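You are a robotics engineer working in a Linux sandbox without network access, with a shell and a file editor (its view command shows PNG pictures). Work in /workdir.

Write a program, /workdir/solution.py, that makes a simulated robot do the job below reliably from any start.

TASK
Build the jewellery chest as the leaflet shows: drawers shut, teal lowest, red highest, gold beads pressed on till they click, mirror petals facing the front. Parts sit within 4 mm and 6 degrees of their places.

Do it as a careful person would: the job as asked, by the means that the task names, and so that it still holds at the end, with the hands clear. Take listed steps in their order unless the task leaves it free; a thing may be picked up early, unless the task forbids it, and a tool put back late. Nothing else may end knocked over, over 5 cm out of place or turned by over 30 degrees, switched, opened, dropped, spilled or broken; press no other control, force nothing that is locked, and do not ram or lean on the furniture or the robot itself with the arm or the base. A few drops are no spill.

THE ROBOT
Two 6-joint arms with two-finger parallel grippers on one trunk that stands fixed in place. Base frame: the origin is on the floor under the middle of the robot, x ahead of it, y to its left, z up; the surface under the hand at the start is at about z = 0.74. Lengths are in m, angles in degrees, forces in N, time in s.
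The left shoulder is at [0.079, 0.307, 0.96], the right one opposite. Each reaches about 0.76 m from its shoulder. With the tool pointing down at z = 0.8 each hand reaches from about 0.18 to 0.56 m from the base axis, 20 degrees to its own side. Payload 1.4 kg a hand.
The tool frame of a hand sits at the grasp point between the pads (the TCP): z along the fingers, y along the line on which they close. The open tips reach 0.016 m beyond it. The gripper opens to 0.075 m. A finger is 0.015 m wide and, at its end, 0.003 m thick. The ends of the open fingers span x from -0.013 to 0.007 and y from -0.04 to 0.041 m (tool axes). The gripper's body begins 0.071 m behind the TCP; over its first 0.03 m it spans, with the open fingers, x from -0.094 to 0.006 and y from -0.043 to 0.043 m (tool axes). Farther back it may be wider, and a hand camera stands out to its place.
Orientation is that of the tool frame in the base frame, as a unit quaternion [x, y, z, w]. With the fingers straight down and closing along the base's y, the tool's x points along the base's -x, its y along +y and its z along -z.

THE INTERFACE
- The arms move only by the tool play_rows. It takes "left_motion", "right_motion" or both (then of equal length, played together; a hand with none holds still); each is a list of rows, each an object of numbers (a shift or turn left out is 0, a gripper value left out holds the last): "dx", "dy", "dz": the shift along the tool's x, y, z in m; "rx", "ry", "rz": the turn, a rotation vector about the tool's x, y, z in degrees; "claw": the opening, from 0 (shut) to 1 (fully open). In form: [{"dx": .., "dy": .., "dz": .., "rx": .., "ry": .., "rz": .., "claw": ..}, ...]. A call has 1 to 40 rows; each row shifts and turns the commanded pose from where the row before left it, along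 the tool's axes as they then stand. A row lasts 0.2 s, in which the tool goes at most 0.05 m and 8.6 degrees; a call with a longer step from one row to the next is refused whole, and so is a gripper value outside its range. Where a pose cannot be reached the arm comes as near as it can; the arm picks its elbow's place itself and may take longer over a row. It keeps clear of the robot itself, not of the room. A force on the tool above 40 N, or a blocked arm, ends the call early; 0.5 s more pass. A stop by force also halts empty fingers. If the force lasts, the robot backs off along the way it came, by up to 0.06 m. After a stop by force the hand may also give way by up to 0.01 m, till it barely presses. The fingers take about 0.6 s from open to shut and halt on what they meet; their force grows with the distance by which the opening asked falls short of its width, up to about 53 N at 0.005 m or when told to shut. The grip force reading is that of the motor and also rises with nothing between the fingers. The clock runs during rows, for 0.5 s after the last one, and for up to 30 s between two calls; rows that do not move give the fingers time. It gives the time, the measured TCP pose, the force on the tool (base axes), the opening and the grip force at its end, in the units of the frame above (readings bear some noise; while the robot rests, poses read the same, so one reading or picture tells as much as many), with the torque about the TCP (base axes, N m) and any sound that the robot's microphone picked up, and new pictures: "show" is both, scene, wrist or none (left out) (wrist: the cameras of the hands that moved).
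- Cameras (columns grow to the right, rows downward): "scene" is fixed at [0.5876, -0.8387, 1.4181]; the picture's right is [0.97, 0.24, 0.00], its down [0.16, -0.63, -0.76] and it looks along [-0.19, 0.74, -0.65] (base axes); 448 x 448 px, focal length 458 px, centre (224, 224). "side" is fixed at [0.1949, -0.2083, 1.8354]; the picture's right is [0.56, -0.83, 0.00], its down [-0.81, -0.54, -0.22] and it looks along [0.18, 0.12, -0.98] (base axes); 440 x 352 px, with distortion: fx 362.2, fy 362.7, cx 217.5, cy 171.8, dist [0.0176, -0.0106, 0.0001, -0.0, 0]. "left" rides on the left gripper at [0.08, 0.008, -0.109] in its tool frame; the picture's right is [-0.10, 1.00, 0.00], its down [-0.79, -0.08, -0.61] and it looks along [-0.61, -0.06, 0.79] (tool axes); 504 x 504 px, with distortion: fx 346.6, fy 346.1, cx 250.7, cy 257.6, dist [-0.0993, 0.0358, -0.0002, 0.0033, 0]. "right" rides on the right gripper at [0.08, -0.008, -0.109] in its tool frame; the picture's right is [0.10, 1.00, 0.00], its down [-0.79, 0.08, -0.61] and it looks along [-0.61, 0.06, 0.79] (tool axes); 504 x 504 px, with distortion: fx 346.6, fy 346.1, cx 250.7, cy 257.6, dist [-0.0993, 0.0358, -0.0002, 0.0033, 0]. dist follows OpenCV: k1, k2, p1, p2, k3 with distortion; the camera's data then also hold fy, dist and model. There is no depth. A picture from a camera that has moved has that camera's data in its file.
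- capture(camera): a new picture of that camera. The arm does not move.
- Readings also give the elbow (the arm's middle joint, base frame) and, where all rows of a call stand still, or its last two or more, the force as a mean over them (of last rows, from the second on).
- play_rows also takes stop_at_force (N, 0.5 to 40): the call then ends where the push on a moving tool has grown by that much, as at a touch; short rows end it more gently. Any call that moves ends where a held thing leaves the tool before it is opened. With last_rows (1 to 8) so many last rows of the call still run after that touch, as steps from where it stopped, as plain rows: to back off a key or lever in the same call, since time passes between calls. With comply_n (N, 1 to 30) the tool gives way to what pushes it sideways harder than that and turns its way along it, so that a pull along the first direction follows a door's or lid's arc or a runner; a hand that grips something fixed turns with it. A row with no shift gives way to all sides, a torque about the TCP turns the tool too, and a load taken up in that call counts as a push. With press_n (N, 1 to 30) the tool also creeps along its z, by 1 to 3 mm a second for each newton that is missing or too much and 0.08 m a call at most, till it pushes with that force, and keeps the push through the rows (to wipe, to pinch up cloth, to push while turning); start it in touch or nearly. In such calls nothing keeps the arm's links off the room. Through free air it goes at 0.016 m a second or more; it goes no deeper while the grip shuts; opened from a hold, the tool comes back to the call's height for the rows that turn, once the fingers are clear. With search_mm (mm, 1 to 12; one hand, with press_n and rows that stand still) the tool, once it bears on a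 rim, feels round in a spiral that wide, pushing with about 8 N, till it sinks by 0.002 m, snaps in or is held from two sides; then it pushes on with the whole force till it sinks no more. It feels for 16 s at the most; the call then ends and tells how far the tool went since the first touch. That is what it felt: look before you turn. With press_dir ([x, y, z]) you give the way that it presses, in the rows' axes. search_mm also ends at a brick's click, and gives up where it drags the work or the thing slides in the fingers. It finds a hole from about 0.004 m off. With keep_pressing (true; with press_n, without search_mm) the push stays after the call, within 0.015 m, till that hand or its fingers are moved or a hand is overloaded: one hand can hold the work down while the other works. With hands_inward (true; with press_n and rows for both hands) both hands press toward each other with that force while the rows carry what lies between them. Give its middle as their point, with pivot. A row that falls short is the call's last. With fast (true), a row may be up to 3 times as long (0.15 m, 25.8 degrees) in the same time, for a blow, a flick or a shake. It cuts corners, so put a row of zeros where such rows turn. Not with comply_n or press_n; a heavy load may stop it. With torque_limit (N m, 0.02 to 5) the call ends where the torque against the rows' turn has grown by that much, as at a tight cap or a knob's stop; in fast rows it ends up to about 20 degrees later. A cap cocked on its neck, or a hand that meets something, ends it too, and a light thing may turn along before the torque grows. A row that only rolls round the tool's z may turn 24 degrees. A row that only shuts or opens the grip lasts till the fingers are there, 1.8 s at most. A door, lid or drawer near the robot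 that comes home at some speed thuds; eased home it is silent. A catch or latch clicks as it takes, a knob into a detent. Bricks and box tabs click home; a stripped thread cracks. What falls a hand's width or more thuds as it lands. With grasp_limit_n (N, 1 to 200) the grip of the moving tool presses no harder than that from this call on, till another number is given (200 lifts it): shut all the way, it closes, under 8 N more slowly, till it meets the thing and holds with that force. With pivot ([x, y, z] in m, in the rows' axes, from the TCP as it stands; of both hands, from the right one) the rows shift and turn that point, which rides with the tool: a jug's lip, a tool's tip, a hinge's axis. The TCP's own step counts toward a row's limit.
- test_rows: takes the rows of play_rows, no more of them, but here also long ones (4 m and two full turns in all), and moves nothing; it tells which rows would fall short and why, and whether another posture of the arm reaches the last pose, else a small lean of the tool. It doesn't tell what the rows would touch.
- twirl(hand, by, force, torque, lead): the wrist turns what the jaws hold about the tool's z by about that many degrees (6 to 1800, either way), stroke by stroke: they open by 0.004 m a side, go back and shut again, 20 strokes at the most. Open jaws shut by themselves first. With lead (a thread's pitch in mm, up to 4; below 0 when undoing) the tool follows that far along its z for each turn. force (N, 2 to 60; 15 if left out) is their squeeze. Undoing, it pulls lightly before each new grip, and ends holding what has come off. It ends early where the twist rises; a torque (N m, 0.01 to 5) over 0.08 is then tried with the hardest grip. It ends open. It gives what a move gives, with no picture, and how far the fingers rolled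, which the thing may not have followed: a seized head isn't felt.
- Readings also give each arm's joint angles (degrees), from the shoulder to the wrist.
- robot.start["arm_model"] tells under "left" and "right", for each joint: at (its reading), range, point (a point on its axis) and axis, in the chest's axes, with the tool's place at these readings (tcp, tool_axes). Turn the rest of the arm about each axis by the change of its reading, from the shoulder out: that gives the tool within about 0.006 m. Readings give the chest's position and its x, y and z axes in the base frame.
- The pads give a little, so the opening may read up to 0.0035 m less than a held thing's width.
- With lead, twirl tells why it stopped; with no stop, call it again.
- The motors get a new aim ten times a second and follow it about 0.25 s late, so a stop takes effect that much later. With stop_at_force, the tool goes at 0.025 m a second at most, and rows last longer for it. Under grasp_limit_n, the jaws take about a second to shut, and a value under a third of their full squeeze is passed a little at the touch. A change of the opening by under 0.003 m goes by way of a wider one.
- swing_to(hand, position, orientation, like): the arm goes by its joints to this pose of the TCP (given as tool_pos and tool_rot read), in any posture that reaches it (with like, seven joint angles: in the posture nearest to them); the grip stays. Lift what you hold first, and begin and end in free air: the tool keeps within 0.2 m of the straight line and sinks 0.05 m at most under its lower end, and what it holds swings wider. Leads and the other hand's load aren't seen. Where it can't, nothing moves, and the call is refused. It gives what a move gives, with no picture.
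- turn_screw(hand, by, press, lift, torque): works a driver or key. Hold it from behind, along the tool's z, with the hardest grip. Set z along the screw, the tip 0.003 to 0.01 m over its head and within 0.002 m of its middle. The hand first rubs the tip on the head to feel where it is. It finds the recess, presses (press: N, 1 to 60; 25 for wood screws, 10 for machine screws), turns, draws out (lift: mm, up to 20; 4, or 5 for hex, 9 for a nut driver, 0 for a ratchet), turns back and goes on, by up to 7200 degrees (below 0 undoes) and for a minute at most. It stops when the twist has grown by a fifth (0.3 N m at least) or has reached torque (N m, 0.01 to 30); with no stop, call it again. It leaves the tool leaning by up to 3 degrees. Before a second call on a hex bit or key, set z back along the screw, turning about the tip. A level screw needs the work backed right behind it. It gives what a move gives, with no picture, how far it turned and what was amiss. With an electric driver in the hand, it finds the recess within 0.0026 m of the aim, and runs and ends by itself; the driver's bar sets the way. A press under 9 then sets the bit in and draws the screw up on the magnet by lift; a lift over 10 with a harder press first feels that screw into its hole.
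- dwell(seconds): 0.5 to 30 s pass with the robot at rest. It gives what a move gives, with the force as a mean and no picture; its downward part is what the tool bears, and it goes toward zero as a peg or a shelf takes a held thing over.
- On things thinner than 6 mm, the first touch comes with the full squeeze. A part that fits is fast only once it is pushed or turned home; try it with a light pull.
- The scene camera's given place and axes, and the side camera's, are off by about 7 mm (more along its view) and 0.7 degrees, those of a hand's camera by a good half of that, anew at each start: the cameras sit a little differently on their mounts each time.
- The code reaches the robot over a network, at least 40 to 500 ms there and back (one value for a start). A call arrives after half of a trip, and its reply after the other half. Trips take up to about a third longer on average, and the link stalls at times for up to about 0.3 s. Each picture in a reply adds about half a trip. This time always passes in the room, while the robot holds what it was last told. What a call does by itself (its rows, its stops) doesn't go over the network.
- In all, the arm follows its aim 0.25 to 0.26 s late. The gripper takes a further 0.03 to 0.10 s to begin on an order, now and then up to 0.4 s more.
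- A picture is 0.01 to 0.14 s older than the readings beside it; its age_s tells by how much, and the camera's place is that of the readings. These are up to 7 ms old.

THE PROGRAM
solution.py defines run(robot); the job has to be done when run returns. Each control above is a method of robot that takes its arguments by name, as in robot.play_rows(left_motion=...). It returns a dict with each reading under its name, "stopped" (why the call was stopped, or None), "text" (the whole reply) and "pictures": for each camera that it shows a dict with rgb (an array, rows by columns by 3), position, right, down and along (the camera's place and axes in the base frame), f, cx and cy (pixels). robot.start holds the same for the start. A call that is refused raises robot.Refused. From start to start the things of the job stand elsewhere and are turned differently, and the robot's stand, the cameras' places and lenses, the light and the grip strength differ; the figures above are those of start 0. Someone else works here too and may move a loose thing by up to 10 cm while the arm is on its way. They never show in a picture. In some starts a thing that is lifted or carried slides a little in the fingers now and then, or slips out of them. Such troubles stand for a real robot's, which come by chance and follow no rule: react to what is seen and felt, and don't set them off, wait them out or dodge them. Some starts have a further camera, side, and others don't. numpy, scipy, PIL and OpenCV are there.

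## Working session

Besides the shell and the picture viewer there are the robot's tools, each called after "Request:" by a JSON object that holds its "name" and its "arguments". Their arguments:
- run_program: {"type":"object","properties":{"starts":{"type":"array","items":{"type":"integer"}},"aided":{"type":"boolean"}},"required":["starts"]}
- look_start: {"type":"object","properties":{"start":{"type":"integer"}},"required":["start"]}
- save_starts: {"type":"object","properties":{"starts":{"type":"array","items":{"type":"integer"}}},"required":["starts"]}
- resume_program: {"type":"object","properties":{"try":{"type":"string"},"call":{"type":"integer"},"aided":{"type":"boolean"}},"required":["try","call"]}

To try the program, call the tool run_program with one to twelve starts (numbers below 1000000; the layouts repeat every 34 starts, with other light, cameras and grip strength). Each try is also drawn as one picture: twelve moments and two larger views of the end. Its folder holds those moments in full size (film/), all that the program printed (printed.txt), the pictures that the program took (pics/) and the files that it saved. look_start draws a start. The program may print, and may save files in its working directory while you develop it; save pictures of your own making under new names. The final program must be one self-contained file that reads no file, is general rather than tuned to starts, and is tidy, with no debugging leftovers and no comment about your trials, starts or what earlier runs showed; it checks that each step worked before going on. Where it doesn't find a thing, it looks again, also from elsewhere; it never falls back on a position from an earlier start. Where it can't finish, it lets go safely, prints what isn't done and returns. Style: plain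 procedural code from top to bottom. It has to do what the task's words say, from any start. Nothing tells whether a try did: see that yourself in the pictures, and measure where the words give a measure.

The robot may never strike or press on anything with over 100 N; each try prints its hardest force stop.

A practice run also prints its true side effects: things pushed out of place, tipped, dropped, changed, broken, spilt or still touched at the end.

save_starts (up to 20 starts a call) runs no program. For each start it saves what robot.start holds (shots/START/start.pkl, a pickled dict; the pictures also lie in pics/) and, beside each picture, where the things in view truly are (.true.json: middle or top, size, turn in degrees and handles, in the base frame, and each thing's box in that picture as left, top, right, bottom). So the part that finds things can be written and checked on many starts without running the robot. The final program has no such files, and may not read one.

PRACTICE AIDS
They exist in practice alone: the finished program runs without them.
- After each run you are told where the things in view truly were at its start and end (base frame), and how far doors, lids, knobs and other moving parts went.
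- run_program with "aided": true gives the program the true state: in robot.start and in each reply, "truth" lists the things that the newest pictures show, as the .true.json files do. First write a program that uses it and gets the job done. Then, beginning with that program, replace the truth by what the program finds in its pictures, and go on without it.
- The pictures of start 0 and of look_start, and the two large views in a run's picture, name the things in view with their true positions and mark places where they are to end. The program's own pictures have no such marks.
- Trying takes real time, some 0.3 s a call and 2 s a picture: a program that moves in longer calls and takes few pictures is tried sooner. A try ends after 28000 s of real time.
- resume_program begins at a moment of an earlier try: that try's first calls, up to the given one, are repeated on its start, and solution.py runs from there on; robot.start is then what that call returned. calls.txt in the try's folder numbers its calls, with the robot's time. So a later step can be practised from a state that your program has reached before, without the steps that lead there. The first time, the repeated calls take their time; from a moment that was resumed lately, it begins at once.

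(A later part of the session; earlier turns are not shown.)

```bash
cd /workdir; wc -l src/*.py; cat src/a_geom.py src/b_arm.py src/c_view.py src/d_shape.py
```

```text
   84 src/a_geom.py
  121 src/b_arm.py
  119 src/c_view.py
   96 src/d_shape.py
   76 src/e_parts.py
  200 src/f_move.py
  127 src/g_look.py
   86 src/h_fit.py
   90 src/i_find.py
   36 src/j_survey.py
  145 src/k_plan.py
 1180 total
import numpy as np
import cv2
from scipy import ndimage
from scipy.spatial import ConvexHull
from scipy.spatial.transform import Rotation

# Lengths are in mm, angles in degrees, poses are 4 x 4 matrices.  The work frame is that of the
# project board: the origin lies on its surface under the middle of the plinth's jig, x points
# away from the robot and z up.

HANDS = ("left", "right")
OTHER = {"left": "right", "right": "left"}
X, Y, Z = np.eye(3)


# ---------------------------------------------------------------- poses (single or stacked)

def turn(vector):
    """Rotation matrix of a rotation vector."""
    vector = np.array(vector, float)
    return Rotation.from_rotvec(vector.reshape(-1, 3), degrees=True).as_matrix().reshape(vector.shape + (3,))


def turn_of(R):
    """Rotation vector of a rotation matrix."""
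    return Rotation.from_matrix(R[..., :3, :3].reshape(-1, 3, 3)).as_rotvec(degrees=True).reshape(R.shape[:-2] + (3,))


def pose(position=(0, 0, 0), R=np.eye(3)):
    position = np.asarray(position, float)
    T = np.zeros(np.broadcast_shapes(position.shape[:-1], R.shape[:-2]) + (4, 4))
    T[..., :3, :3], T[..., :3, 3], T[..., 3, 3] = R, position, 1
    return T


def inverse(T):
    return np.linalg.inv(T)


def apply(T, points):
    points = np.asarray(points, float)
    return points @ T[..., :3, :3].swapaxes(-1, -2) + (T[..., :3, 3] if T.ndim == 2 else T[..., None, :3, 3])


def shifted(T, shift):
    return pose(T[..., :3, 3] + shift, T[..., :3, :3])


def nudged(T, step):
    """T shifted by step[:3] and turned about its own origin by step[3:], in the outer axes."""
    step = np.asarray(step, float)
    return pose(T[..., :3, 3] + step[..., :3], turn(step[..., 3:]) @ T[..., :3, :3])


def difference(A, B):
    """The step that nudges B to A."""
    return np.concatenate([A[..., :3, 3] - B[..., :3, 3],
                           turn_of(A[..., :3, :3] @ B[..., :3, :3].swapaxes(-1, -2))], -1)


def length(vector):
    return np.linalg.norm(vector, axis=-1)


def unit(vector):
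    return vector / length(vector)[..., None]


def cross(a, b):
    """Cross product along the last axis; much quicker than numpy's for small arrays."""
    return a[..., [1, 2, 0]] * b[..., [2, 0, 1]] - a[..., [2, 0, 1]] * b[..., [1, 2, 0]]


def tool_pose(position, yaw=0.0, pitch=0.0, roll=0.0):
    """Fingers down, pitched away from the hand camera, then turned about the vertical."""
    return pose(position, turn(Z * yaw) @ turn(-Y * pitch) @ turn(X * roll) @ np.diag([-1.0, 1, -1]))


def part_pose(position, yaw=0.0):
    return pose(position, turn(Z * yaw))


def yaw_of(T):
    return float(np.degrees(np.arctan2(T[1, 0], T[0, 0])))


# ---------------------------------------------------------------- the arms and their errors

# Joint angles count from the posture with the upper arm upright and the forearm and the fingers
# pointing ahead.  LINKS leads from each joint to the next in that posture, and last to the TCP.
AXES = np.array([Z, Y, Y, Y, Z, X])
LINKS = np.array([[20, 0, 0], [0, 0, 264], [245, 0, 60], [74, 0, 0], [0, 0, 0], [166.3, 0, -44]])
TOOL = turn(Y * 90)
# The elbow is kept well bent: nearly straight, it is not where its reading says.
LIMITS = np.array([[-140, 140], [-88, 118], [-54, 85], [-88, 88], [-88, 88], [-118, 118]])
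STRAIGHT_ELBOW = -76.2

# What is learnt about an arm from its camera's pictures, with its spread before the first one:
# joint offsets, sag per N m, place and tilt of the arm's base, and the camera's seat on the hand.
OFFSET, SAG, BASE, SEAT = slice(0, 6), slice(6, 12), slice(12, 18), slice(18, 24)
USUAL_ERROR = np.r_[np.zeros(6), 0, 0.04, 0.08, 0.3, 1.0, 0, np.zeros(12)]
ERROR_SPREAD = np.r_[0.7, 0.8, 0.8, 3.5, 2, 3, 0.001, 0.04, 0.06, 0.3, 0.5, 0.001,
                     80, 100, 8, 0.5, 1.0, 1.5, 4, 4, 4, 0.4, 0.4, 0.4]


def new_arm(start, hand):
    chest = pose(1000 * np.array(start["chest position"]), np.array(start["chest axes"], float).T)
    foot = apply(chest, 1000 * np.array(start["arm_model"][hand]["point"][0]) * [1, 1, 0])
    reading = read_pose(start, hand)
    return {"name": hand, "foot": pose(foot, turn(turn_of(chest))), "board": np.eye(4),
            "camera": inverse(reading) @ given_pose(start["pictures"][hand]),
            "error": USUAL_ERROR.copy(), "usual": USUAL_ERROR.copy(), "doubt": np.diag(ERROR_SPREAD ** 2),
            "spread": ERROR_SPREAD.copy(), "sightings": []}


def read_pose(reply, hand):
    return pose(1000 * np.array(reply[hand + "_tool_pos"]), Rotation.from_quat(reply[hand + "_tool_rot"]).as_matrix())


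def given_pose(picture):
    axes = np.array([picture["right"], picture["down"], picture["along"]], float).T
    return pose(1000 * np.array(picture["position"], float), turn(turn_of(axes)))


def forward(base, q):
    """Tool pose at joint angles q, and the pose of each link with its origin in its joint."""
    turns, T, links = pose(R=turn(np.asarray(q)[..., None] * AXES)), base, []
    for i in range(6):
        links.append(T @ turns[..., i, :, :])
        T = links[-1] @ pose(LINKS[i])
    return T @ pose(R=TOOL), np.stack(links, -3)


def joints_for(base, T):
    """Joint angles for a tool pose.  Beyond reach the elbow's angle goes on past straight."""
    T = inverse(base) @ T @ pose(R=TOOL.T) @ pose(-LINKS[5])
    x, y, z = np.moveaxis(T[..., :3, 3], -1, 0)
    swivel = np.degrees(np.arctan2(y, x))
    R = turn(-swivel[..., None] * Z) @ T[..., :3, :3]
    dip, side = np.arctan2(-R[..., 2, 0], R[..., 0, 0]), np.arcsin(np.clip(R[..., 1, 0], -1, 1))
    roll = np.arctan2(-R[..., 1, 2], R[..., 1, 1])
    out, up = np.hypot(x, y) - LINKS[0, 0] - LINKS[3, 0] * np.cos(dip), z + LINKS[3, 0] * np.sin(dip)
    upper, fore = length(LINKS[1]), length(LINKS[2])
    cosine = (out ** 2 + up ** 2 - upper ** 2 - fore ** 2) / (2 * upper * fore)
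    bend = np.arccos(np.clip(cosine, -1, 1))
    shoulder = np.degrees(np.arctan2(out, up) - np.arctan2(fore * np.sin(bend), upper + fore * np.cos(bend)))
    elbow = np.degrees(bend) + STRAIGHT_ELBOW
    return np.stack([swivel, shoulder, elbow - 100 * np.maximum(cosine - 1, 0), np.degrees(dip) - shoulder - elbow,
                     np.degrees(side), np.degrees(roll)], -1)


def gravity_torques(q):
    tool, links = forward(np.eye(4), q)
    points, axes = links[..., :3, 3], (links[..., :3, :3] @ AXES[..., None])[..., 0]
    shares = np.array([[0, .5, .5, 0, 0, 0], [0, 0, .5, .5, 0, 0], [0, 0, 0, .3, .7, 0], [0, 0, 0, 0, 0, 1]])
    centres = np.concatenate([shares @ points, apply(tool, [[-40, 0, -90]])], -2)
    borne = np.triu(np.ones((6, 5)), -1) * 9.81 * np.array([1.3, 1.0, 0.4, 0.4, 0.6])
    return (axes * cross(borne @ centres - borne.sum(1)[:, None] * points, -Z)).sum(-1) / 1000


def true_base(arm):
    return inverse(arm["board"]) @ nudged(arm["foot"], arm["error"][BASE])


def bend_of(arm, q):
    """How far the joints truly are from their readings."""
    return arm["error"][OFFSET] + arm["error"][SAG] * gravity_torques(q)


def camera_seat(arm):
    return nudged(np.eye(4), arm["error"][SEAT]) @ arm["camera"]


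def twists(points, axes, at):
    """Shift of the point `at` and turn, per degree about each of the axes (as columns)."""
    return np.vstack([np.radians(cross(axes, at - points)).T, axes.T])


def true_camera(arm, q):
    """The camera's pose in the work frame at joint angles as read, and its slopes by the errors."""
    base = true_base(arm)
    tool, links = forward(base, q + bend_of(arm, q))
    camera = tool @ camera_seat(arm)
    by_joint = twists(links[:, :3, 3], (links[:, :3, :3] @ AXES[..., None])[..., 0], camera[:3, 3])
    outer = inverse(arm["board"])[:3, :3]
    by_base, by_seat = (np.hstack([np.vstack([R, 0 * R]), twists(T[None, :3, 3], R.T, camera[:3, 3])])
                        for T, R in ((base, outer), (tool, tool[:3, :3])))
    return camera, np.hstack([by_joint, by_joint * gravity_torques(q), by_base, by_seat])


def learn_errors(arm):
    """Fits the arm's errors to all sightings: camera poses found on the board, with their weights."""
    for _ in range(4):
        H = np.diag(arm["spread"] ** -2.0)
        g = H @ (arm["usual"] - arm["error"])
        for q, seen, weight in arm["sightings"]:
            camera, A = true_camera(arm, q)
            miss = difference(seen, camera)
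            trust = 1 / (1 + miss @ weight @ miss / 30) if len(arm["sightings"]) > 4 else 1
            H, g = H + trust * A.T @ weight @ A, g + trust * A.T @ weight @ miss
        step = np.linalg.solve(H, g)
        arm["error"] = arm["error"] + step
        if np.abs(step).max() < 0.2:
            break
    arm["doubt"] = np.linalg.inv(H)


# ---------------------------------------------------------------- pictures

GRID = 20.0
GRID_PHASE = np.array([2.0, 0.0])


def new_view(picture):
    """A picture with its lens data, and the camera's pose in the robot's frame as it is given."""
    lens = np.array([[picture["f"], 0, picture["cx"]], [0, picture.get("fy", picture["f"]), picture["cy"]], [0, 0, 1.0]])
    rgb = np.ascontiguousarray(picture["rgb"][..., :3])
    return {"rgb": rgb, "log": np.log(cv2.GaussianBlur(rgb.astype(np.float32), (0, 0), 0.7) + 12),
            "lens": lens, "dist": np.array(picture.get("dist", np.zeros(5)), float),
            "given": given_pose(picture)}


def rays_of(view, pixels):
    """Directions, in the camera's axes, in which these pixels look."""
    flat = cv2.undistortPointsIter(np.asarray(pixels, float).reshape(-1, 1, 2), view["lens"], view["dist"],
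                                   None, None, (3, 20, 1e-9)).reshape(-1, 2)
    return np.c_[flat, np.ones(len(flat))]


def pixels_of(view, points, camera=None):
    """Where points of the work frame show in the picture."""
    local = apply(inverse(view["pose"] if camera is None else camera), points)
    depth = np.maximum(local[..., 2], 1.0)
    x, y = local[..., 0] / depth, local[..., 1] / depth
    (k1, k2, p1, p2, k3), lens = view["dist"], view["lens"]
    r2 = np.minimum(x * x + y * y, 2.0)
    scale = 1 + r2 * (k1 + r2 * (k2 + r2 * k3))
    return np.stack([lens[0, 0] * (x * scale + 2 * p1 * x * y + p2 * (r2 + 2 * x * x)) + lens[0, 2],
                     lens[1, 1] * (y * scale + 2 * p2 * x * y + p1 * (r2 + 2 * y * y)) + lens[1, 2]], -1)


def sample(image, pixels):
    """Interpolated values of an image at an array of pixels."""
    pixels = np.asarray(pixels, np.float32)
    flat = pixels.reshape(-1, 2)
    flat = np.pad(flat, ((0, -len(flat) % 256 or 256), (0, 0))).reshape(-1, 256, 2)
    values = cv2.remap(image, flat[..., 0], flat[..., 1], cv2.INTER_LINEAR, borderMode=cv2.BORDER_REPLICATE)
    return values.reshape((-1,) + image.shape[2:])[:pixels.size // 2].reshape(pixels.shape[:-1] + image.shape[2:])


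def in_picture(view, pixels, margin=3):
    rows, columns = view["rgb"].shape[:2]
    return ((pixels > margin) & (pixels < np.array([columns, rows]) - 1 - margin)).all(-1)


def pale_lines(view):
    """Points on thin pale lines over an even, cool ground, with the lines' normals."""
    grey = np.log(view["rgb"].astype(np.float32).mean(2) + 8)
    gx, gy, xx, xy, yy = (ndimage.gaussian_filter(grey, 1.2, order=order)
                          for order in ((0, 1), (1, 0), (0, 2), (1, 1), (2, 0)))
    half = np.hypot((xx - yy) / 2, xy)
    across, along = (xx + yy) / 2 - half, (xx + yy) / 2 + half
    angle = np.arctan2(2 * xy, xx - yy) / 2 + np.pi / 2
    nx, ny = np.cos(angle), np.sin(angle)
    offset = -(gx * nx + gy * ny) / np.minimum(across, -1e-6)
    crest = (across < -0.008) & (np.abs(along) < -0.35 * across) & (np.abs(offset) * np.maximum(abs(nx), abs(ny)) <= 0.5)
    rows, columns = np.nonzero(crest)
    normals = np.c_[nx[crest], ny[crest]]
    pixels = np.c_[columns, rows] + offset[crest][:, None] * normals
    one, middle, two = (sample(view["log"], pixels + side * normals) for side in (-3.5, 0, 3.5))
    ground = (one + two) / 2
    contrast = (middle - ground).mean(1)
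    good = (in_picture(view, pixels, 4) & (np.abs(one - two).max(1) < 0.09) & (contrast > 0.025) & (contrast < 0.5)
            & (ground[:, 0] - ground[:, 2] < 0.25))
    return pixels[good], normals[good]


def grid_fit(view, pixels, normals, guess, spread):
    """The camera's pose from the board's grid, up to whole squares, and its weight matrix.

    spread tells how far off the guess may be in mm and degrees.  Gives None without enough grid."""
    if len(pixels) < 80:
        return None
    rays = rays_of(view, pixels)
    planes = unit(cross(rays, rays_of(view, pixels + normals[:, ::-1] * [-1, 1])))
    R, centre = guess[:3, :3], guess[:3, 3].copy()
    for width in np.geomspace(max(0.04, np.radians(3 * spread[1])), 0.03, 10):
        outer = planes @ R.T
        across = (np.abs(outer[:, 1]) > np.abs(outer[:, 0])).astype(int)
        miss, A = outer[np.arange(len(outer)), 1 - across], cross(outer, np.eye(3)[1 - across])
        trust, prior = (1 + (miss / width) ** 2) ** -2, 100 / spread[1] ** 4
        pull = prior * np.radians(turn_of(R @ guess[:3, :3].T))
        R = turn(-np.degrees(np.linalg.solve(A.T @ (A * trust[:, None]) + prior * np.eye(3), A.T @ (trust * miss) + pull))) @ R
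    outer = rays @ R.T
    keep = (np.abs(miss) < 0.12) & (outer[:, 2] < -0.15 * length(outer))
    rays, across, slopes = rays[keep], across[keep], outer[keep, :2] / -outer[keep, 2:]
    if len(rays) < 80:
        return None
    apart = length(slopes[::len(rays) // 40, None] - slopes) * centre[2]
    apart = apart[np.minimum(*[((apart < 45) & (across == k)).sum(1) for k in (0, 1)]).argmax()]
    heights = centre[2] + np.arange(-3 * spread[0], 3 * spread[0] + 0.1, 0.5)
    waves = np.stack([np.exp(2j * np.pi / GRID * heights[:, None] * slopes[(apart < 60) & (across == k), k]).sum(1)
                      for k in (0, 1)], 1)
    best = np.abs(waves).sum(1).argmax()
    place = GRID_PHASE - np.angle(waves[best]) * GRID / (2 * np.pi)
    centre = np.r_[place + GRID * np.round((centre[:2] - place) / GRID), heights[best]]
    each, phase, direction = np.arange(len(rays)), GRID_PHASE[across], np.eye(3)[1 - across]
    for reach, width in zip((60, 60, 80, 110, 150, 200, 280, 900, 900, 900), (6, 4, 4, 3, 3, 3, 3, 2, 1.5, 1.5)):
        outer = rays @ R.T
        hit = centre[across] - centre[2] * outer[each, across] / outer[:, 2]
        to_line = np.zeros_like(outer)
        to_line[each, across], to_line[:, 2] = np.round((hit - phase) / GRID) * GRID + phase - centre[across], -centre[2]
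        plane = cross(to_line, direction)
        scale = view["lens"][0, 0] / length((plane @ R)[:, :2])
        miss = (plane * outer).sum(1) * scale
        A = np.c_[cross(outer, direction), np.radians(cross(outer, plane))] * scale[:, None]
        trust = np.clip(1 - (miss / width) ** 2, 0, 1) ** 2 * (apart < reach)
        H = A.T @ (A * trust[:, None])
        step = -np.linalg.solve(H + np.diag([0.02] * 3 + [1.0] * 3), A.T @ (trust * miss))
        centre, R = centre + step[:3], turn(step[3:]) @ R
    hits = np.abs(miss) < 0.8
    if hits.mean() < 0.75 or min((hits & (across == k)).sum() for k in (0, 1)) < 30:
        return None
    return pose(centre, R), H


# ---------------------------------------------------------------- shapes made of convex pieces

def box(x, y, z):
    return np.array([[a, b, c] for a in x for b in y for c in z], float)


def plate(outline, y):
    """An outline of (half width, height) pairs, mirrored in x, between two values of y."""
    return np.array([[side * half, b, z] for half, z in outline for side in (-1, 1) for b in y], float)


def lathed(outline, sides=16):
    """An outline of (radius, height) pairs, turned about z."""
    angles = np.arange(sides) * 2 * np.pi / sides
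    return np.array([[r * np.cos(a), r * np.sin(a), z] for r, z in outline for a in angles])


def spaced(a, b, step):
    count = max(1, int(round(length(b - a) / step)))
    return a + (np.arange(count)[:, None] + 0.5) / count * (b - a)


def new_shape(pieces, marks=(), step=3.0):
    """Planes, edge points and face points of (colour, corners) pieces; marks are openings on faces.

    A row of edges holds a point, the edge's direction, and the normals of the two faces there."""
    planes, edges, faces = [], [], []
    for colour, corners in list(pieces) + list(marks):
        hull = ConvexHull(corners)
        normals, own = hull.equations[:, :3], np.unique(hull.equations.round(5) + 0.0, axis=0)
        planes.append(own)
        for i, triangle in enumerate(hull.simplices):
            for k, j in enumerate(hull.neighbors[i]):
                a, b = corners[np.delete(triangle, k)]
                if j > i and normals[i] @ normals[j] < 0.999 and length(b - a) > 0.8:
                    edges += [(len(planes) - 1, colour, [p, unit(b - a), normals[i], normals[j]]) for p in spaced(a, b, step)]
        for plane in own:
            rim = corners[np.abs(corners @ plane[:3] + plane[3]) < 0.01]
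            u = unit(rim[1] - rim[0])
            axes = np.array([u, cross(plane[:3], u)])
            low, high = ((rim - rim[0]) @ axes.T).min(0), ((rim - rim[0]) @ axes.T).max(0)
            spots = np.stack(np.meshgrid(*[spaced(low[[k]], high[[k]], 2 * step) for k in (0, 1)]), -1).reshape(-1, 2)
            spots = rim[0] + spots @ axes
            spots = spots[(spots @ own[:, :3].T + own[:, 3]).max(1) < 0.01]
            faces += [(colour, [p, plane[:3]]) for p in (spots if len(spots) else [rim.mean(0)])]
    most = max(map(len, planes))
    corners = np.vstack([corners for _, corners in pieces])
    shape = {"planes": np.array([np.resize(own, (most, 4)) for own in planes[:len(pieces)]]),
             "pieces": [each for _, each in pieces], "corners": corners, "low": corners.min(0), "high": corners.max(0)}
    owner, colours, edges = (np.array(column) for column in zip(*edges))
    across = 0.3 * (edges[:, 2] - edges[:, 3])
    bare = np.minimum(distance_to(shape, edges[:, 0] + across), distance_to(shape, edges[:, 0] - across)) > 0.001
    bare |= (owner >= len(pieces)) & (distance_to(shape, edges[:, 0]) > 0.01)
    shape["edges"], shape["edge colours"] = edges[bare], colours[bare]
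    colours, faces = (np.array(column) for column in zip(*faces))
    bare = distance_to(shape, faces[:, 0] + 0.2 * faces[:, 1]) > 0.1
    shape["faces"], shape["face colours"] = faces[bare], colours[bare]
    shape["skin"] = np.vstack([corners, shape["edges"][::2, 0], shape["faces"][::2, 0]])
    return shape


def distance_to(shape, points):
    """At least this far are points, given in the shape's frame, from it; below zero inside."""
    planes = shape["planes"]
    heights = points @ planes[..., :3].reshape(-1, 3).T + planes[..., 3].ravel()
    return heights.reshape((len(points),) + planes.shape[:2]).max(2).min(1)


def clearance(points, bodies, enough=30.0):
    """Each point's distance from the nearest of the (shape, pose) bodies, up to `enough`."""
    flat = points.reshape(-1, 3)
    gaps, low, high = np.full(len(flat), float(enough)), flat.min(0), flat.max(0)
    for shape, T in bodies:
        corners = apply(T, shape["corners"])
        if (corners.min(0) - enough < high).all() and (corners.max(0) + enough > low).all():
            near = np.nonzero(((flat > corners.min(0) - enough) & (flat < corners.max(0) + enough)).all(1))[0]
            gaps[near] = np.minimum(gaps[near], distance_to(shape, apply(inverse(T), flat[near])))
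    return gaps.reshape(points.shape[:-1])


def hidden(points, eye, bodies, margin):
    """Which of the points the bodies, grown by the margin, hide from the eye."""
    blocked, rays = np.zeros(len(points), bool), unit(points - eye)
    for shape, T in bodies:
        middle, radius = apply(T, (shape["low"] + shape["high"]) / 2) - eye, length(shape["high"] - shape["low"]) / 2
        near = np.nonzero(~blocked & (length(cross(rays, middle)) < radius + 5))[0]
        normals, offsets = shape["planes"][..., :3], shape["planes"][..., 3] - margin
        here = np.tensordot(apply(inverse(T), points[near]), normals, (1, 2)) + offsets
        there = normals @ apply(inverse(T), eye) + offsets
        share = here / np.where(here == there, 1e-9, here - there)
        enter = np.where(here > 0, np.where(there < 0, share, 2), 0).max(2)
        leave = np.where((here <= 0) & (there > 0), share, 1).min(2)
        blocked[near] = (enter < leave).any(1)
    return blocked
```

```bash
cd /workdir; cat src/e_parts.py src/f_move.py
```

```text
# ---------------------------------------------------------------- the kit and the hands

def jig_shape():
    arms = (((53, 64), (41, 70)), ((35, 53), (59, 70)))
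    return new_shape([("card", box(a * np.array(x), b * np.array(y), (0, 10))) for x, y in arms for a in (-1, 1) for b in (-1, 1)]
                     + [("card", box((2, 52), (122, 264), (0, 17))), ("card", box((-129, -97), (122, 264), (0, 13)))])


def plinth_shape():
    slots = [((-13.5, 16.5), (41.35, 46.65)), ((-13.5, 16.5), (-46.65, -41.35)), ((34.35, 39.65), (-15, 15))]
    return new_shape([("marble", box((-52, 52), (-58, 58), (0, 22)))], [("slot", box(x, y, (21.95, 22.05))) for x, y in slots])


def panel_shape(half, runners):
    pieces = [("panel", box((-half, half), (-2.5, 2.5), (0, 108.5))),
              ("card", plate([(14.5, 0), (14.5, -12), (13, -14.5)], (-2.2, 2.2))),
              ("card", plate([(14.5, 108.5), (14.5, 112), (12, 115.5)], (-2.2, 2.2)))]
    return new_shape(pieces + [("card", box((-31, 31), (-9.5, -2.5), (z - 4, z))) for z in runners])


def top_shape():
    return new_shape([("marble", box((-47, 47), (-55, 55), (0, 11))), ("gold", box((9, 27), (-50, 50), (11, 22)))],
                     [("slot", box((15.25, 20.75), (y - 6.5, y + 6.5), (21.95, 22.05))) for y in (-36.5, 0, 36.5)])


def drawer_shape(colour):
    sides = [np.array([[x, side * y, z] for x, y in ((0, 37), (0, 40), (63, 40), (66.5, 37.5), (66.5, 37)) for z in (0.5, 30.5)])
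             for side in (-1, 1)]
    peg = apply(pose((-5, 0, 16.5), turn(-Y * 90)), lathed([(3, 0), (3, 8), (2, 9.5)], 8))
    return new_shape([(colour, box((-5, 0), (-45, 45), (0, 33))), ("card", box((63.5, 66.5), (-37, 37), (0.5, 30.5))),
                      ("card", box((0, 63.5), (-37, 37), (0.5, 3.5))), ("card", peg)] + [("card", side) for side in sides])


def petal_shape(scale):
    outline = scale * np.array([(10, 0), (15, 2.5), (18.5, 6.5), (20.5, 12.5), (21.3, 20), (20.5, 31.5), (18, 41.5),
                                (13.5, 51.5), (7, 61.5), (0.3, 69)])
    return new_shape([("petal", plate(outline, (-3, 2.5))), ("card", plate([(6, 0), (6, -8), (4.5, -10.5)], (-2.2, 2.2)))])


def finger_pieces(side, gap=0):
    """From sections of (height, far side, thickness); the side towards the camera is straight."""
    sections = [np.array([[x, side * (y + gap / 2), z] for x in (far, 6.3) for y in (0, thick)])
                for z, far, thick in ((16, -5, 1.6), (-3, -20, 5), (-23, -36, 11), (-42, -58, 20), (-60, -88, 23))]
    return [("hand", np.vstack(pair)) for pair in zip(sections[:-1], sections[1:])]


SHAPES = {
    "jig": jig_shape(), "plinth": plinth_shape(), "side": panel_shape(38, (36, 72)), "back": panel_shape(40.5, ()),
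    "top": top_shape(), "teal": drawer_shape("teal"), "purple": drawer_shape("purple"), "red": drawer_shape("red"),
    "bead": new_shape([("gold", lathed([(5.7, -7.5), (8, -4.5), (9, -1.5), (9, 1.5), (8, 4.5), (5.7, 7.5)]))]),
    "tall": petal_shape(1.0), "short": petal_shape(0.66),
}
FINGERS = {side: new_shape(finger_pieces(side), step=3.5) for side in (-1, 1)}
PALM = new_shape([("hand", box((-94, 8), (-44, 44), (-82, -60))), ("hand", box((-78, -10), (-33, 33), (-200, -82)))], step=7)
MOUNT = new_shape([("hand", box((-10, 76), (-13, 13), (-124, -112))), ("hand", box((76, 104), (-20, 20), (-130, -101)))], step=6)

FOREARM = new_shape([("hand", np.vstack([box((-35, 30), (-36, 36), (-35, 75)), box((215, 280), (-36, 36), (25, 95))]))], step=9)
WRIST = new_shape([("hand", box((0, 108), (-36, 36), (-35, 92)))], step=8)
TRUNK = new_shape([("hand", box((-200, 110), (-120, 120), (-300, 60)))], step=50)
TABLE = new_shape([("card", box((-230, 500), (-700, 700), (-60, 0))),
                   ("card", np.vstack([box((122, 390), (-340, 340), (0,)), box((240, 330), (-340, 340), (262,))]))], step=100)

# Where the kit is laid out: kind, place and turn.  Each part is looked for before it is touched.
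LAYOUT = {
    "jig": ("jig", (0, 0, 0), 0), "plinth": ("plinth", (0, 0, 0), 0),
    "first side panel": ("side", (27, 135, 17.5), 0), "second side panel": ("side", (27, 193, 17.5), 0),
    "back panel": ("back", (27, 251, 17.5), 0),
    "tall petal": ("tall", (-113, 135, 13), 0), "first short petal": ("short", (-113, 193, 13), 0),
    "second short petal": ("short", (-113, 251, 13), 0),
    "teal drawer": ("teal", (-128, -165, 0), 0), "purple drawer": ("purple", (2, -165, 0), 0), "red drawer": ("red", (2, -295, 0), 0),
}
# The parts that lie about freely, and where the search for them begins.
STREWN = {"top": ("top", (-60, 370, 0), 0), "first bead": ("bead", (-108, -265, 7.5), 0),
          "second bead": ("bead", (-108, -315, 7.5), 0), "third bead": ("bead", (-108, -365, 7.5), 0)}


# ---------------------------------------------------------------- the state of the work

def new_world(robot):
    """A part's pose is in the work frame, or in the tool frame of the hand that holds it."""
    world = {"robot": robot, "arms": {hand: new_arm(robot.start, hand) for hand in HANDS},
             "parts": {name: {"kind": kind, "shape": SHAPES[kind], "pose": part_pose(place, yaw), "holder": None,
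                              "known": name in LAYOUT} for name, (kind, place, yaw) in {**LAYOUT, **STREWN}.items()}}
    note(world, robot.start)
    for arm in world["arms"].values():
        arm.update(aim=arm["q"], bias=np.zeros(6), local=np.eye(4), board=pose((500, 0, 748)))
    return world


def note(world, reply):
    world["reply"] = reply
    for hand, arm in world["arms"].items():
        arm["q"], arm["gap"] = joints_for(arm["foot"], read_pose(reply, hand)), 1000 * reply[hand + "_finger_gap"]
    return reply


def tool_at(arm, q=None):
    """The tool's true pose in the work frame at joint angles as read, by default the present ones."""
    q = arm["q"] if q is None else q
    return forward(arm["local"] @ true_base(arm), q + bend_of(arm, q))[0]


def joints_to(arm, T):
    """The joint readings at which the tool truly is at T."""
    q = joints_for(arm["local"] @ true_base(arm), T)
    return q - bend_of(arm, q - bend_of(arm, q))


def joint_margin(arm, q):
    """Degrees to the nearest joint limit, by the readings or truly."""
    return np.min([np.minimum(each - LIMITS[:, 0], LIMITS[:, 1] - each).min(-1) for each in (q, q + bend_of(arm, q))], 0)


def pose_of(world, name):
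    part = world["parts"][name]
    return part["pose"] if part["holder"] is None else tool_at(world["arms"][part["holder"]]) @ part["pose"]


def held_by(world, hand):
    return [name for name, part in world["parts"].items() if part["holder"] == hand]


def part_bodies(world, but=()):
    return [(part["shape"], pose_of(world, name)) for name, part in world["parts"].items() if part["known"] and name not in but]


def obstacles(world, but=()):
    trunks = [(TRUNK, true_base(arm) @ pose(-Z * 70)) for arm in world["arms"].values()]
    return [(TABLE, np.eye(4))] + trunks + part_bodies(world, but)


def hand_bodies(T, gap):
    return [(PALM, T)] + [(FINGERS[side], T @ pose(Y * side * gap / 2)) for side in (-1, 1)] + [(MOUNT, T)]


def arm_bodies(arm, q=None, gap=None, as_read=False):
    q = arm["q"] if q is None else q
    tool, links = forward(arm["foot"], q) if as_read else forward(arm["local"] @ true_base(arm), q + bend_of(arm, q))
    return hand_bodies(tool, arm["gap"] if gap is None else gap) + [(FOREARM, links[..., 2, :, :]), (WRIST, links[..., 3, :, :])]


def skin_of(bodies):
    return np.concatenate([apply(T, shape["skin"]) for shape, T in bodies], -2)


def room(arm, q, gap, bodies, load=()):
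    """How clear of the bodies the arm and its load stay, for each of these postures."""
    own = arm_bodies(arm, q, gap)
    tool, corners = own[0][1], np.vstack([apply(T, shape["corners"]) for shape, T in bodies])
    return np.minimum(clearance(skin_of(own + [(shape, tool @ T) for shape, T in load]), bodies).min(-1),
                      clearance(apply(inverse(tool), corners), hand_bodies(np.eye(4), gap) + list(load)).min(-1))


def leeway(arm, q, other, other_q):
    """How far these postures are from where the robot's own guard, going by the readings, parts the arms."""
    own, others = arm_bodies(arm, q, as_read=True), arm_bodies(other, other_q, as_read=True)
    return np.minimum(clearance(skin_of(own), others[4:], 50).min(-1), clearance(skin_of(own[4:]), others[:3], 50).min(-1)) - 15


def free_room(world, hand, q, gap):
    """How clear of everything, the other arm included, this arm and what it holds stay."""
    arm, other, held = world["arms"][hand], world["arms"][OTHER[hand]], held_by(world, hand)
    load = [(world["parts"][name]["shape"], world["parts"][name]["pose"]) for name in held]
    return np.minimum(room(arm, q, gap, obstacles(world, held) + arm_bodies(other), load), leeway(arm, q, other, other["q"]))


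# ---------------------------------------------------------------- moving

# By this much each joint's command has to lead before the joint follows.  An arm's "aim" is its
# command in joint angles, and its "bias" the lead that it needs besides, against its weight.
FRICTION = np.array([0.2, 0.5, 0.6, 0.6, 0.4, 0.4])


def paced(arm, corners, speed):
    """Joint angles row by row along a path in joint space, easing in and out; speed in mm a row."""
    dense = np.vstack([np.linspace(a, b, 12, endpoint=False) for a, b in zip(corners[:-1], corners[1:])] + [corners[-1]])
    poses = forward(arm["foot"], dense)[0]
    steps = difference(poses[1:], poses[:-1])
    rows = np.r_[0, np.cumsum(np.maximum(length(steps[:, :3]), 5.5 * length(steps[:, 3:])) / speed + 1e-9)]
    count = int(np.ceil(rows[-1])) + (2 if rows[-1] > 2 else 0)
    shares = np.cumsum(np.minimum(np.minimum(np.arange(count), np.arange(count)[::-1]) + 1, 3))
    return np.stack([np.interp(shares / shares[-1] * rows[-1], rows, column) for column in dense.T], 1)


def play(world, hand, aims, claw=None, **options):
    """Commands these joint angles, one a row.  Tells whether all rows were played."""
    arm = world["arms"][hand]
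    for first in range(0, len(aims), 40):
        chunk = np.array(aims[first:first + 40])
        poses = forward(arm["foot"], np.vstack([arm["aim"], chunk]))[0]
        rows = [dict(zip(("dx", "dy", "dz", "rx", "ry", "rz"), map(float, np.r_[step[:3, 3] / 1000, turn_of(step)])))
                for step in inverse(poses[:-1]) @ poses[1:]]
        if claw is not None:
            rows[0]["claw"] = float(np.clip(claw / 75, 0, 1))
        reply = note(world, world["robot"].play_rows(**{hand + "_motion": rows}, **options))
        if reply["stopped"] or "short by" in reply["text"]:
            arm["aim"], arm["stray"] = arm["q"] + (0 if "measured one" in reply["text"] else arm["bias"]), True
            return False
        arm["aim"] = chunk[-1]
    return True


def set_claw(world, hand, gap):
    play(world, hand, [world["arms"][hand]["aim"]] * 3, gap)


def resync(world, hand):
    """Sets the commanded pose anew to where the hand is; for free air only."""
    arm = world["arms"][hand]
    T = forward(arm["foot"], arm["q"])[0]
    arm["aim"], arm["stray"] = arm["q"], False
    note(world, world["robot"].swing_to(hand=hand, position=(T[:3, 3] / 1000).tolist(), like=world["reply"][hand + "_joint angles"],
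                                        orientation=Rotation.from_matrix(T[:3, :3]).as_quat().tolist()))


def glide(world, hand, T, speed=10):
    """Moves the tool straight to T, leading each joint by its friction."""
    arm = world["arms"][hand]
    way = joints_to(arm, nudged(tool_at(arm), np.linspace(0, 1, 7)[:, None] * difference(T, tool_at(arm))))
    lead = arm["bias"] + FRICTION * np.clip(np.diff(way, axis=0) / 0.02, -1, 1)
    return play(world, hand, paced(arm, np.vstack([arm["aim"], way[0] + lead[0], way[1:] + lead]), speed))


def stroke(world, hand, T, way, back, beyond=0.0):
    """Draws back from T and comes forward along the way, so that each joint stops from a known side."""
    arm = world["arms"][hand]
    start, end = joints_to(arm, shifted(T, np.outer([-back, beyond], way)))
    lead = FRICTION * np.where(end - start > -0.02, 1, -1)
    drawn = paced(arm, np.array([arm["aim"], start + arm["bias"] - 1.8 * lead]), 14)
    forth = np.linspace(start, end, 2 + int((back + beyond) / 6)) + arm["bias"] + lead
    return play(world, hand, np.vstack([drawn, drawn[-1], forth]))


def arrive(world, hand, T, way, back, within):
    """Strokes up to T until the tool stops that near it, learning the arm's bias meanwhile."""
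    arm = world["arms"][hand]
    for gain in (1.0, 0.7, 0.6, 0.5, 0.5):
        if not stroke(world, hand, T, way, back):
            return False
        miss = difference(tool_at(arm), T)
        close = length(miss[:3]) < within and length(miss[3:]) < 0.8
        arm["bias"] = arm["bias"] + (0.5 if close else gain) * np.clip(joints_to(arm, T) - arm["q"], -2, 2)
        if close:
            break
    return length(miss[:3]) < 2 * within + 1


def travel(world, hand, goal, claw=None, speed=34, wanted=20):
    """Takes the arm through free air to these joint angles, by a detour where the direct way isn't clear."""
    arm, chance = world["arms"][hand], np.random.default_rng(0)
    gap, ends = max(arm["gap"], claw or 0), np.array([arm["q"], goal])
    at_ends, best = free_room(world, hand, ends, gap), (-np.inf, None)
    for size in np.r_[0, np.linspace(3, 45, 100)]:
        swerve = size * (chance.normal(size=(2, 6)) * (0.4, 0.4, 0.6, 0.6, 0.3, 0.3) + (0, -1, 0.4, 0.5, 0, 0))
        corners = np.vstack([ends[0], np.clip(ends + swerve, LIMITS[:, 0] + 7, LIMITS[:, 1] - 7), ends[1]]) if size else ends
        way = paced(arm, corners, 16)
        from_ends = length(tool_at(arm, way)[:, None, :3, 3] - tool_at(arm, ends)[:, :3, 3])
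        spare = (free_room(world, hand, way, gap) - np.minimum(wanted, (at_ends - 2 + from_ends / 6).min(1))).min()
        if spare > best[0]:
            best = spare, corners
        if spare >= -size / 10:
            break
    if best[0] < -10:
        return False
    if arm["stray"] and at_ends[0] > 15:
        resync(world, hand)
    arm["local"] = np.eye(4)
    rows = paced(arm, np.vstack([arm["aim"], best[1][1:] + arm["bias"]]), speed)
    return play(world, hand, np.vstack([rows, rows[-1]]), claw)


def park(world, hand):
    rest = np.array([20 if hand == "left" else -20, -15, 0, 75, 0, 0.0])
    return np.abs(world["arms"][hand]["q"] - rest).max() < 4 or travel(world, hand, rest)
```

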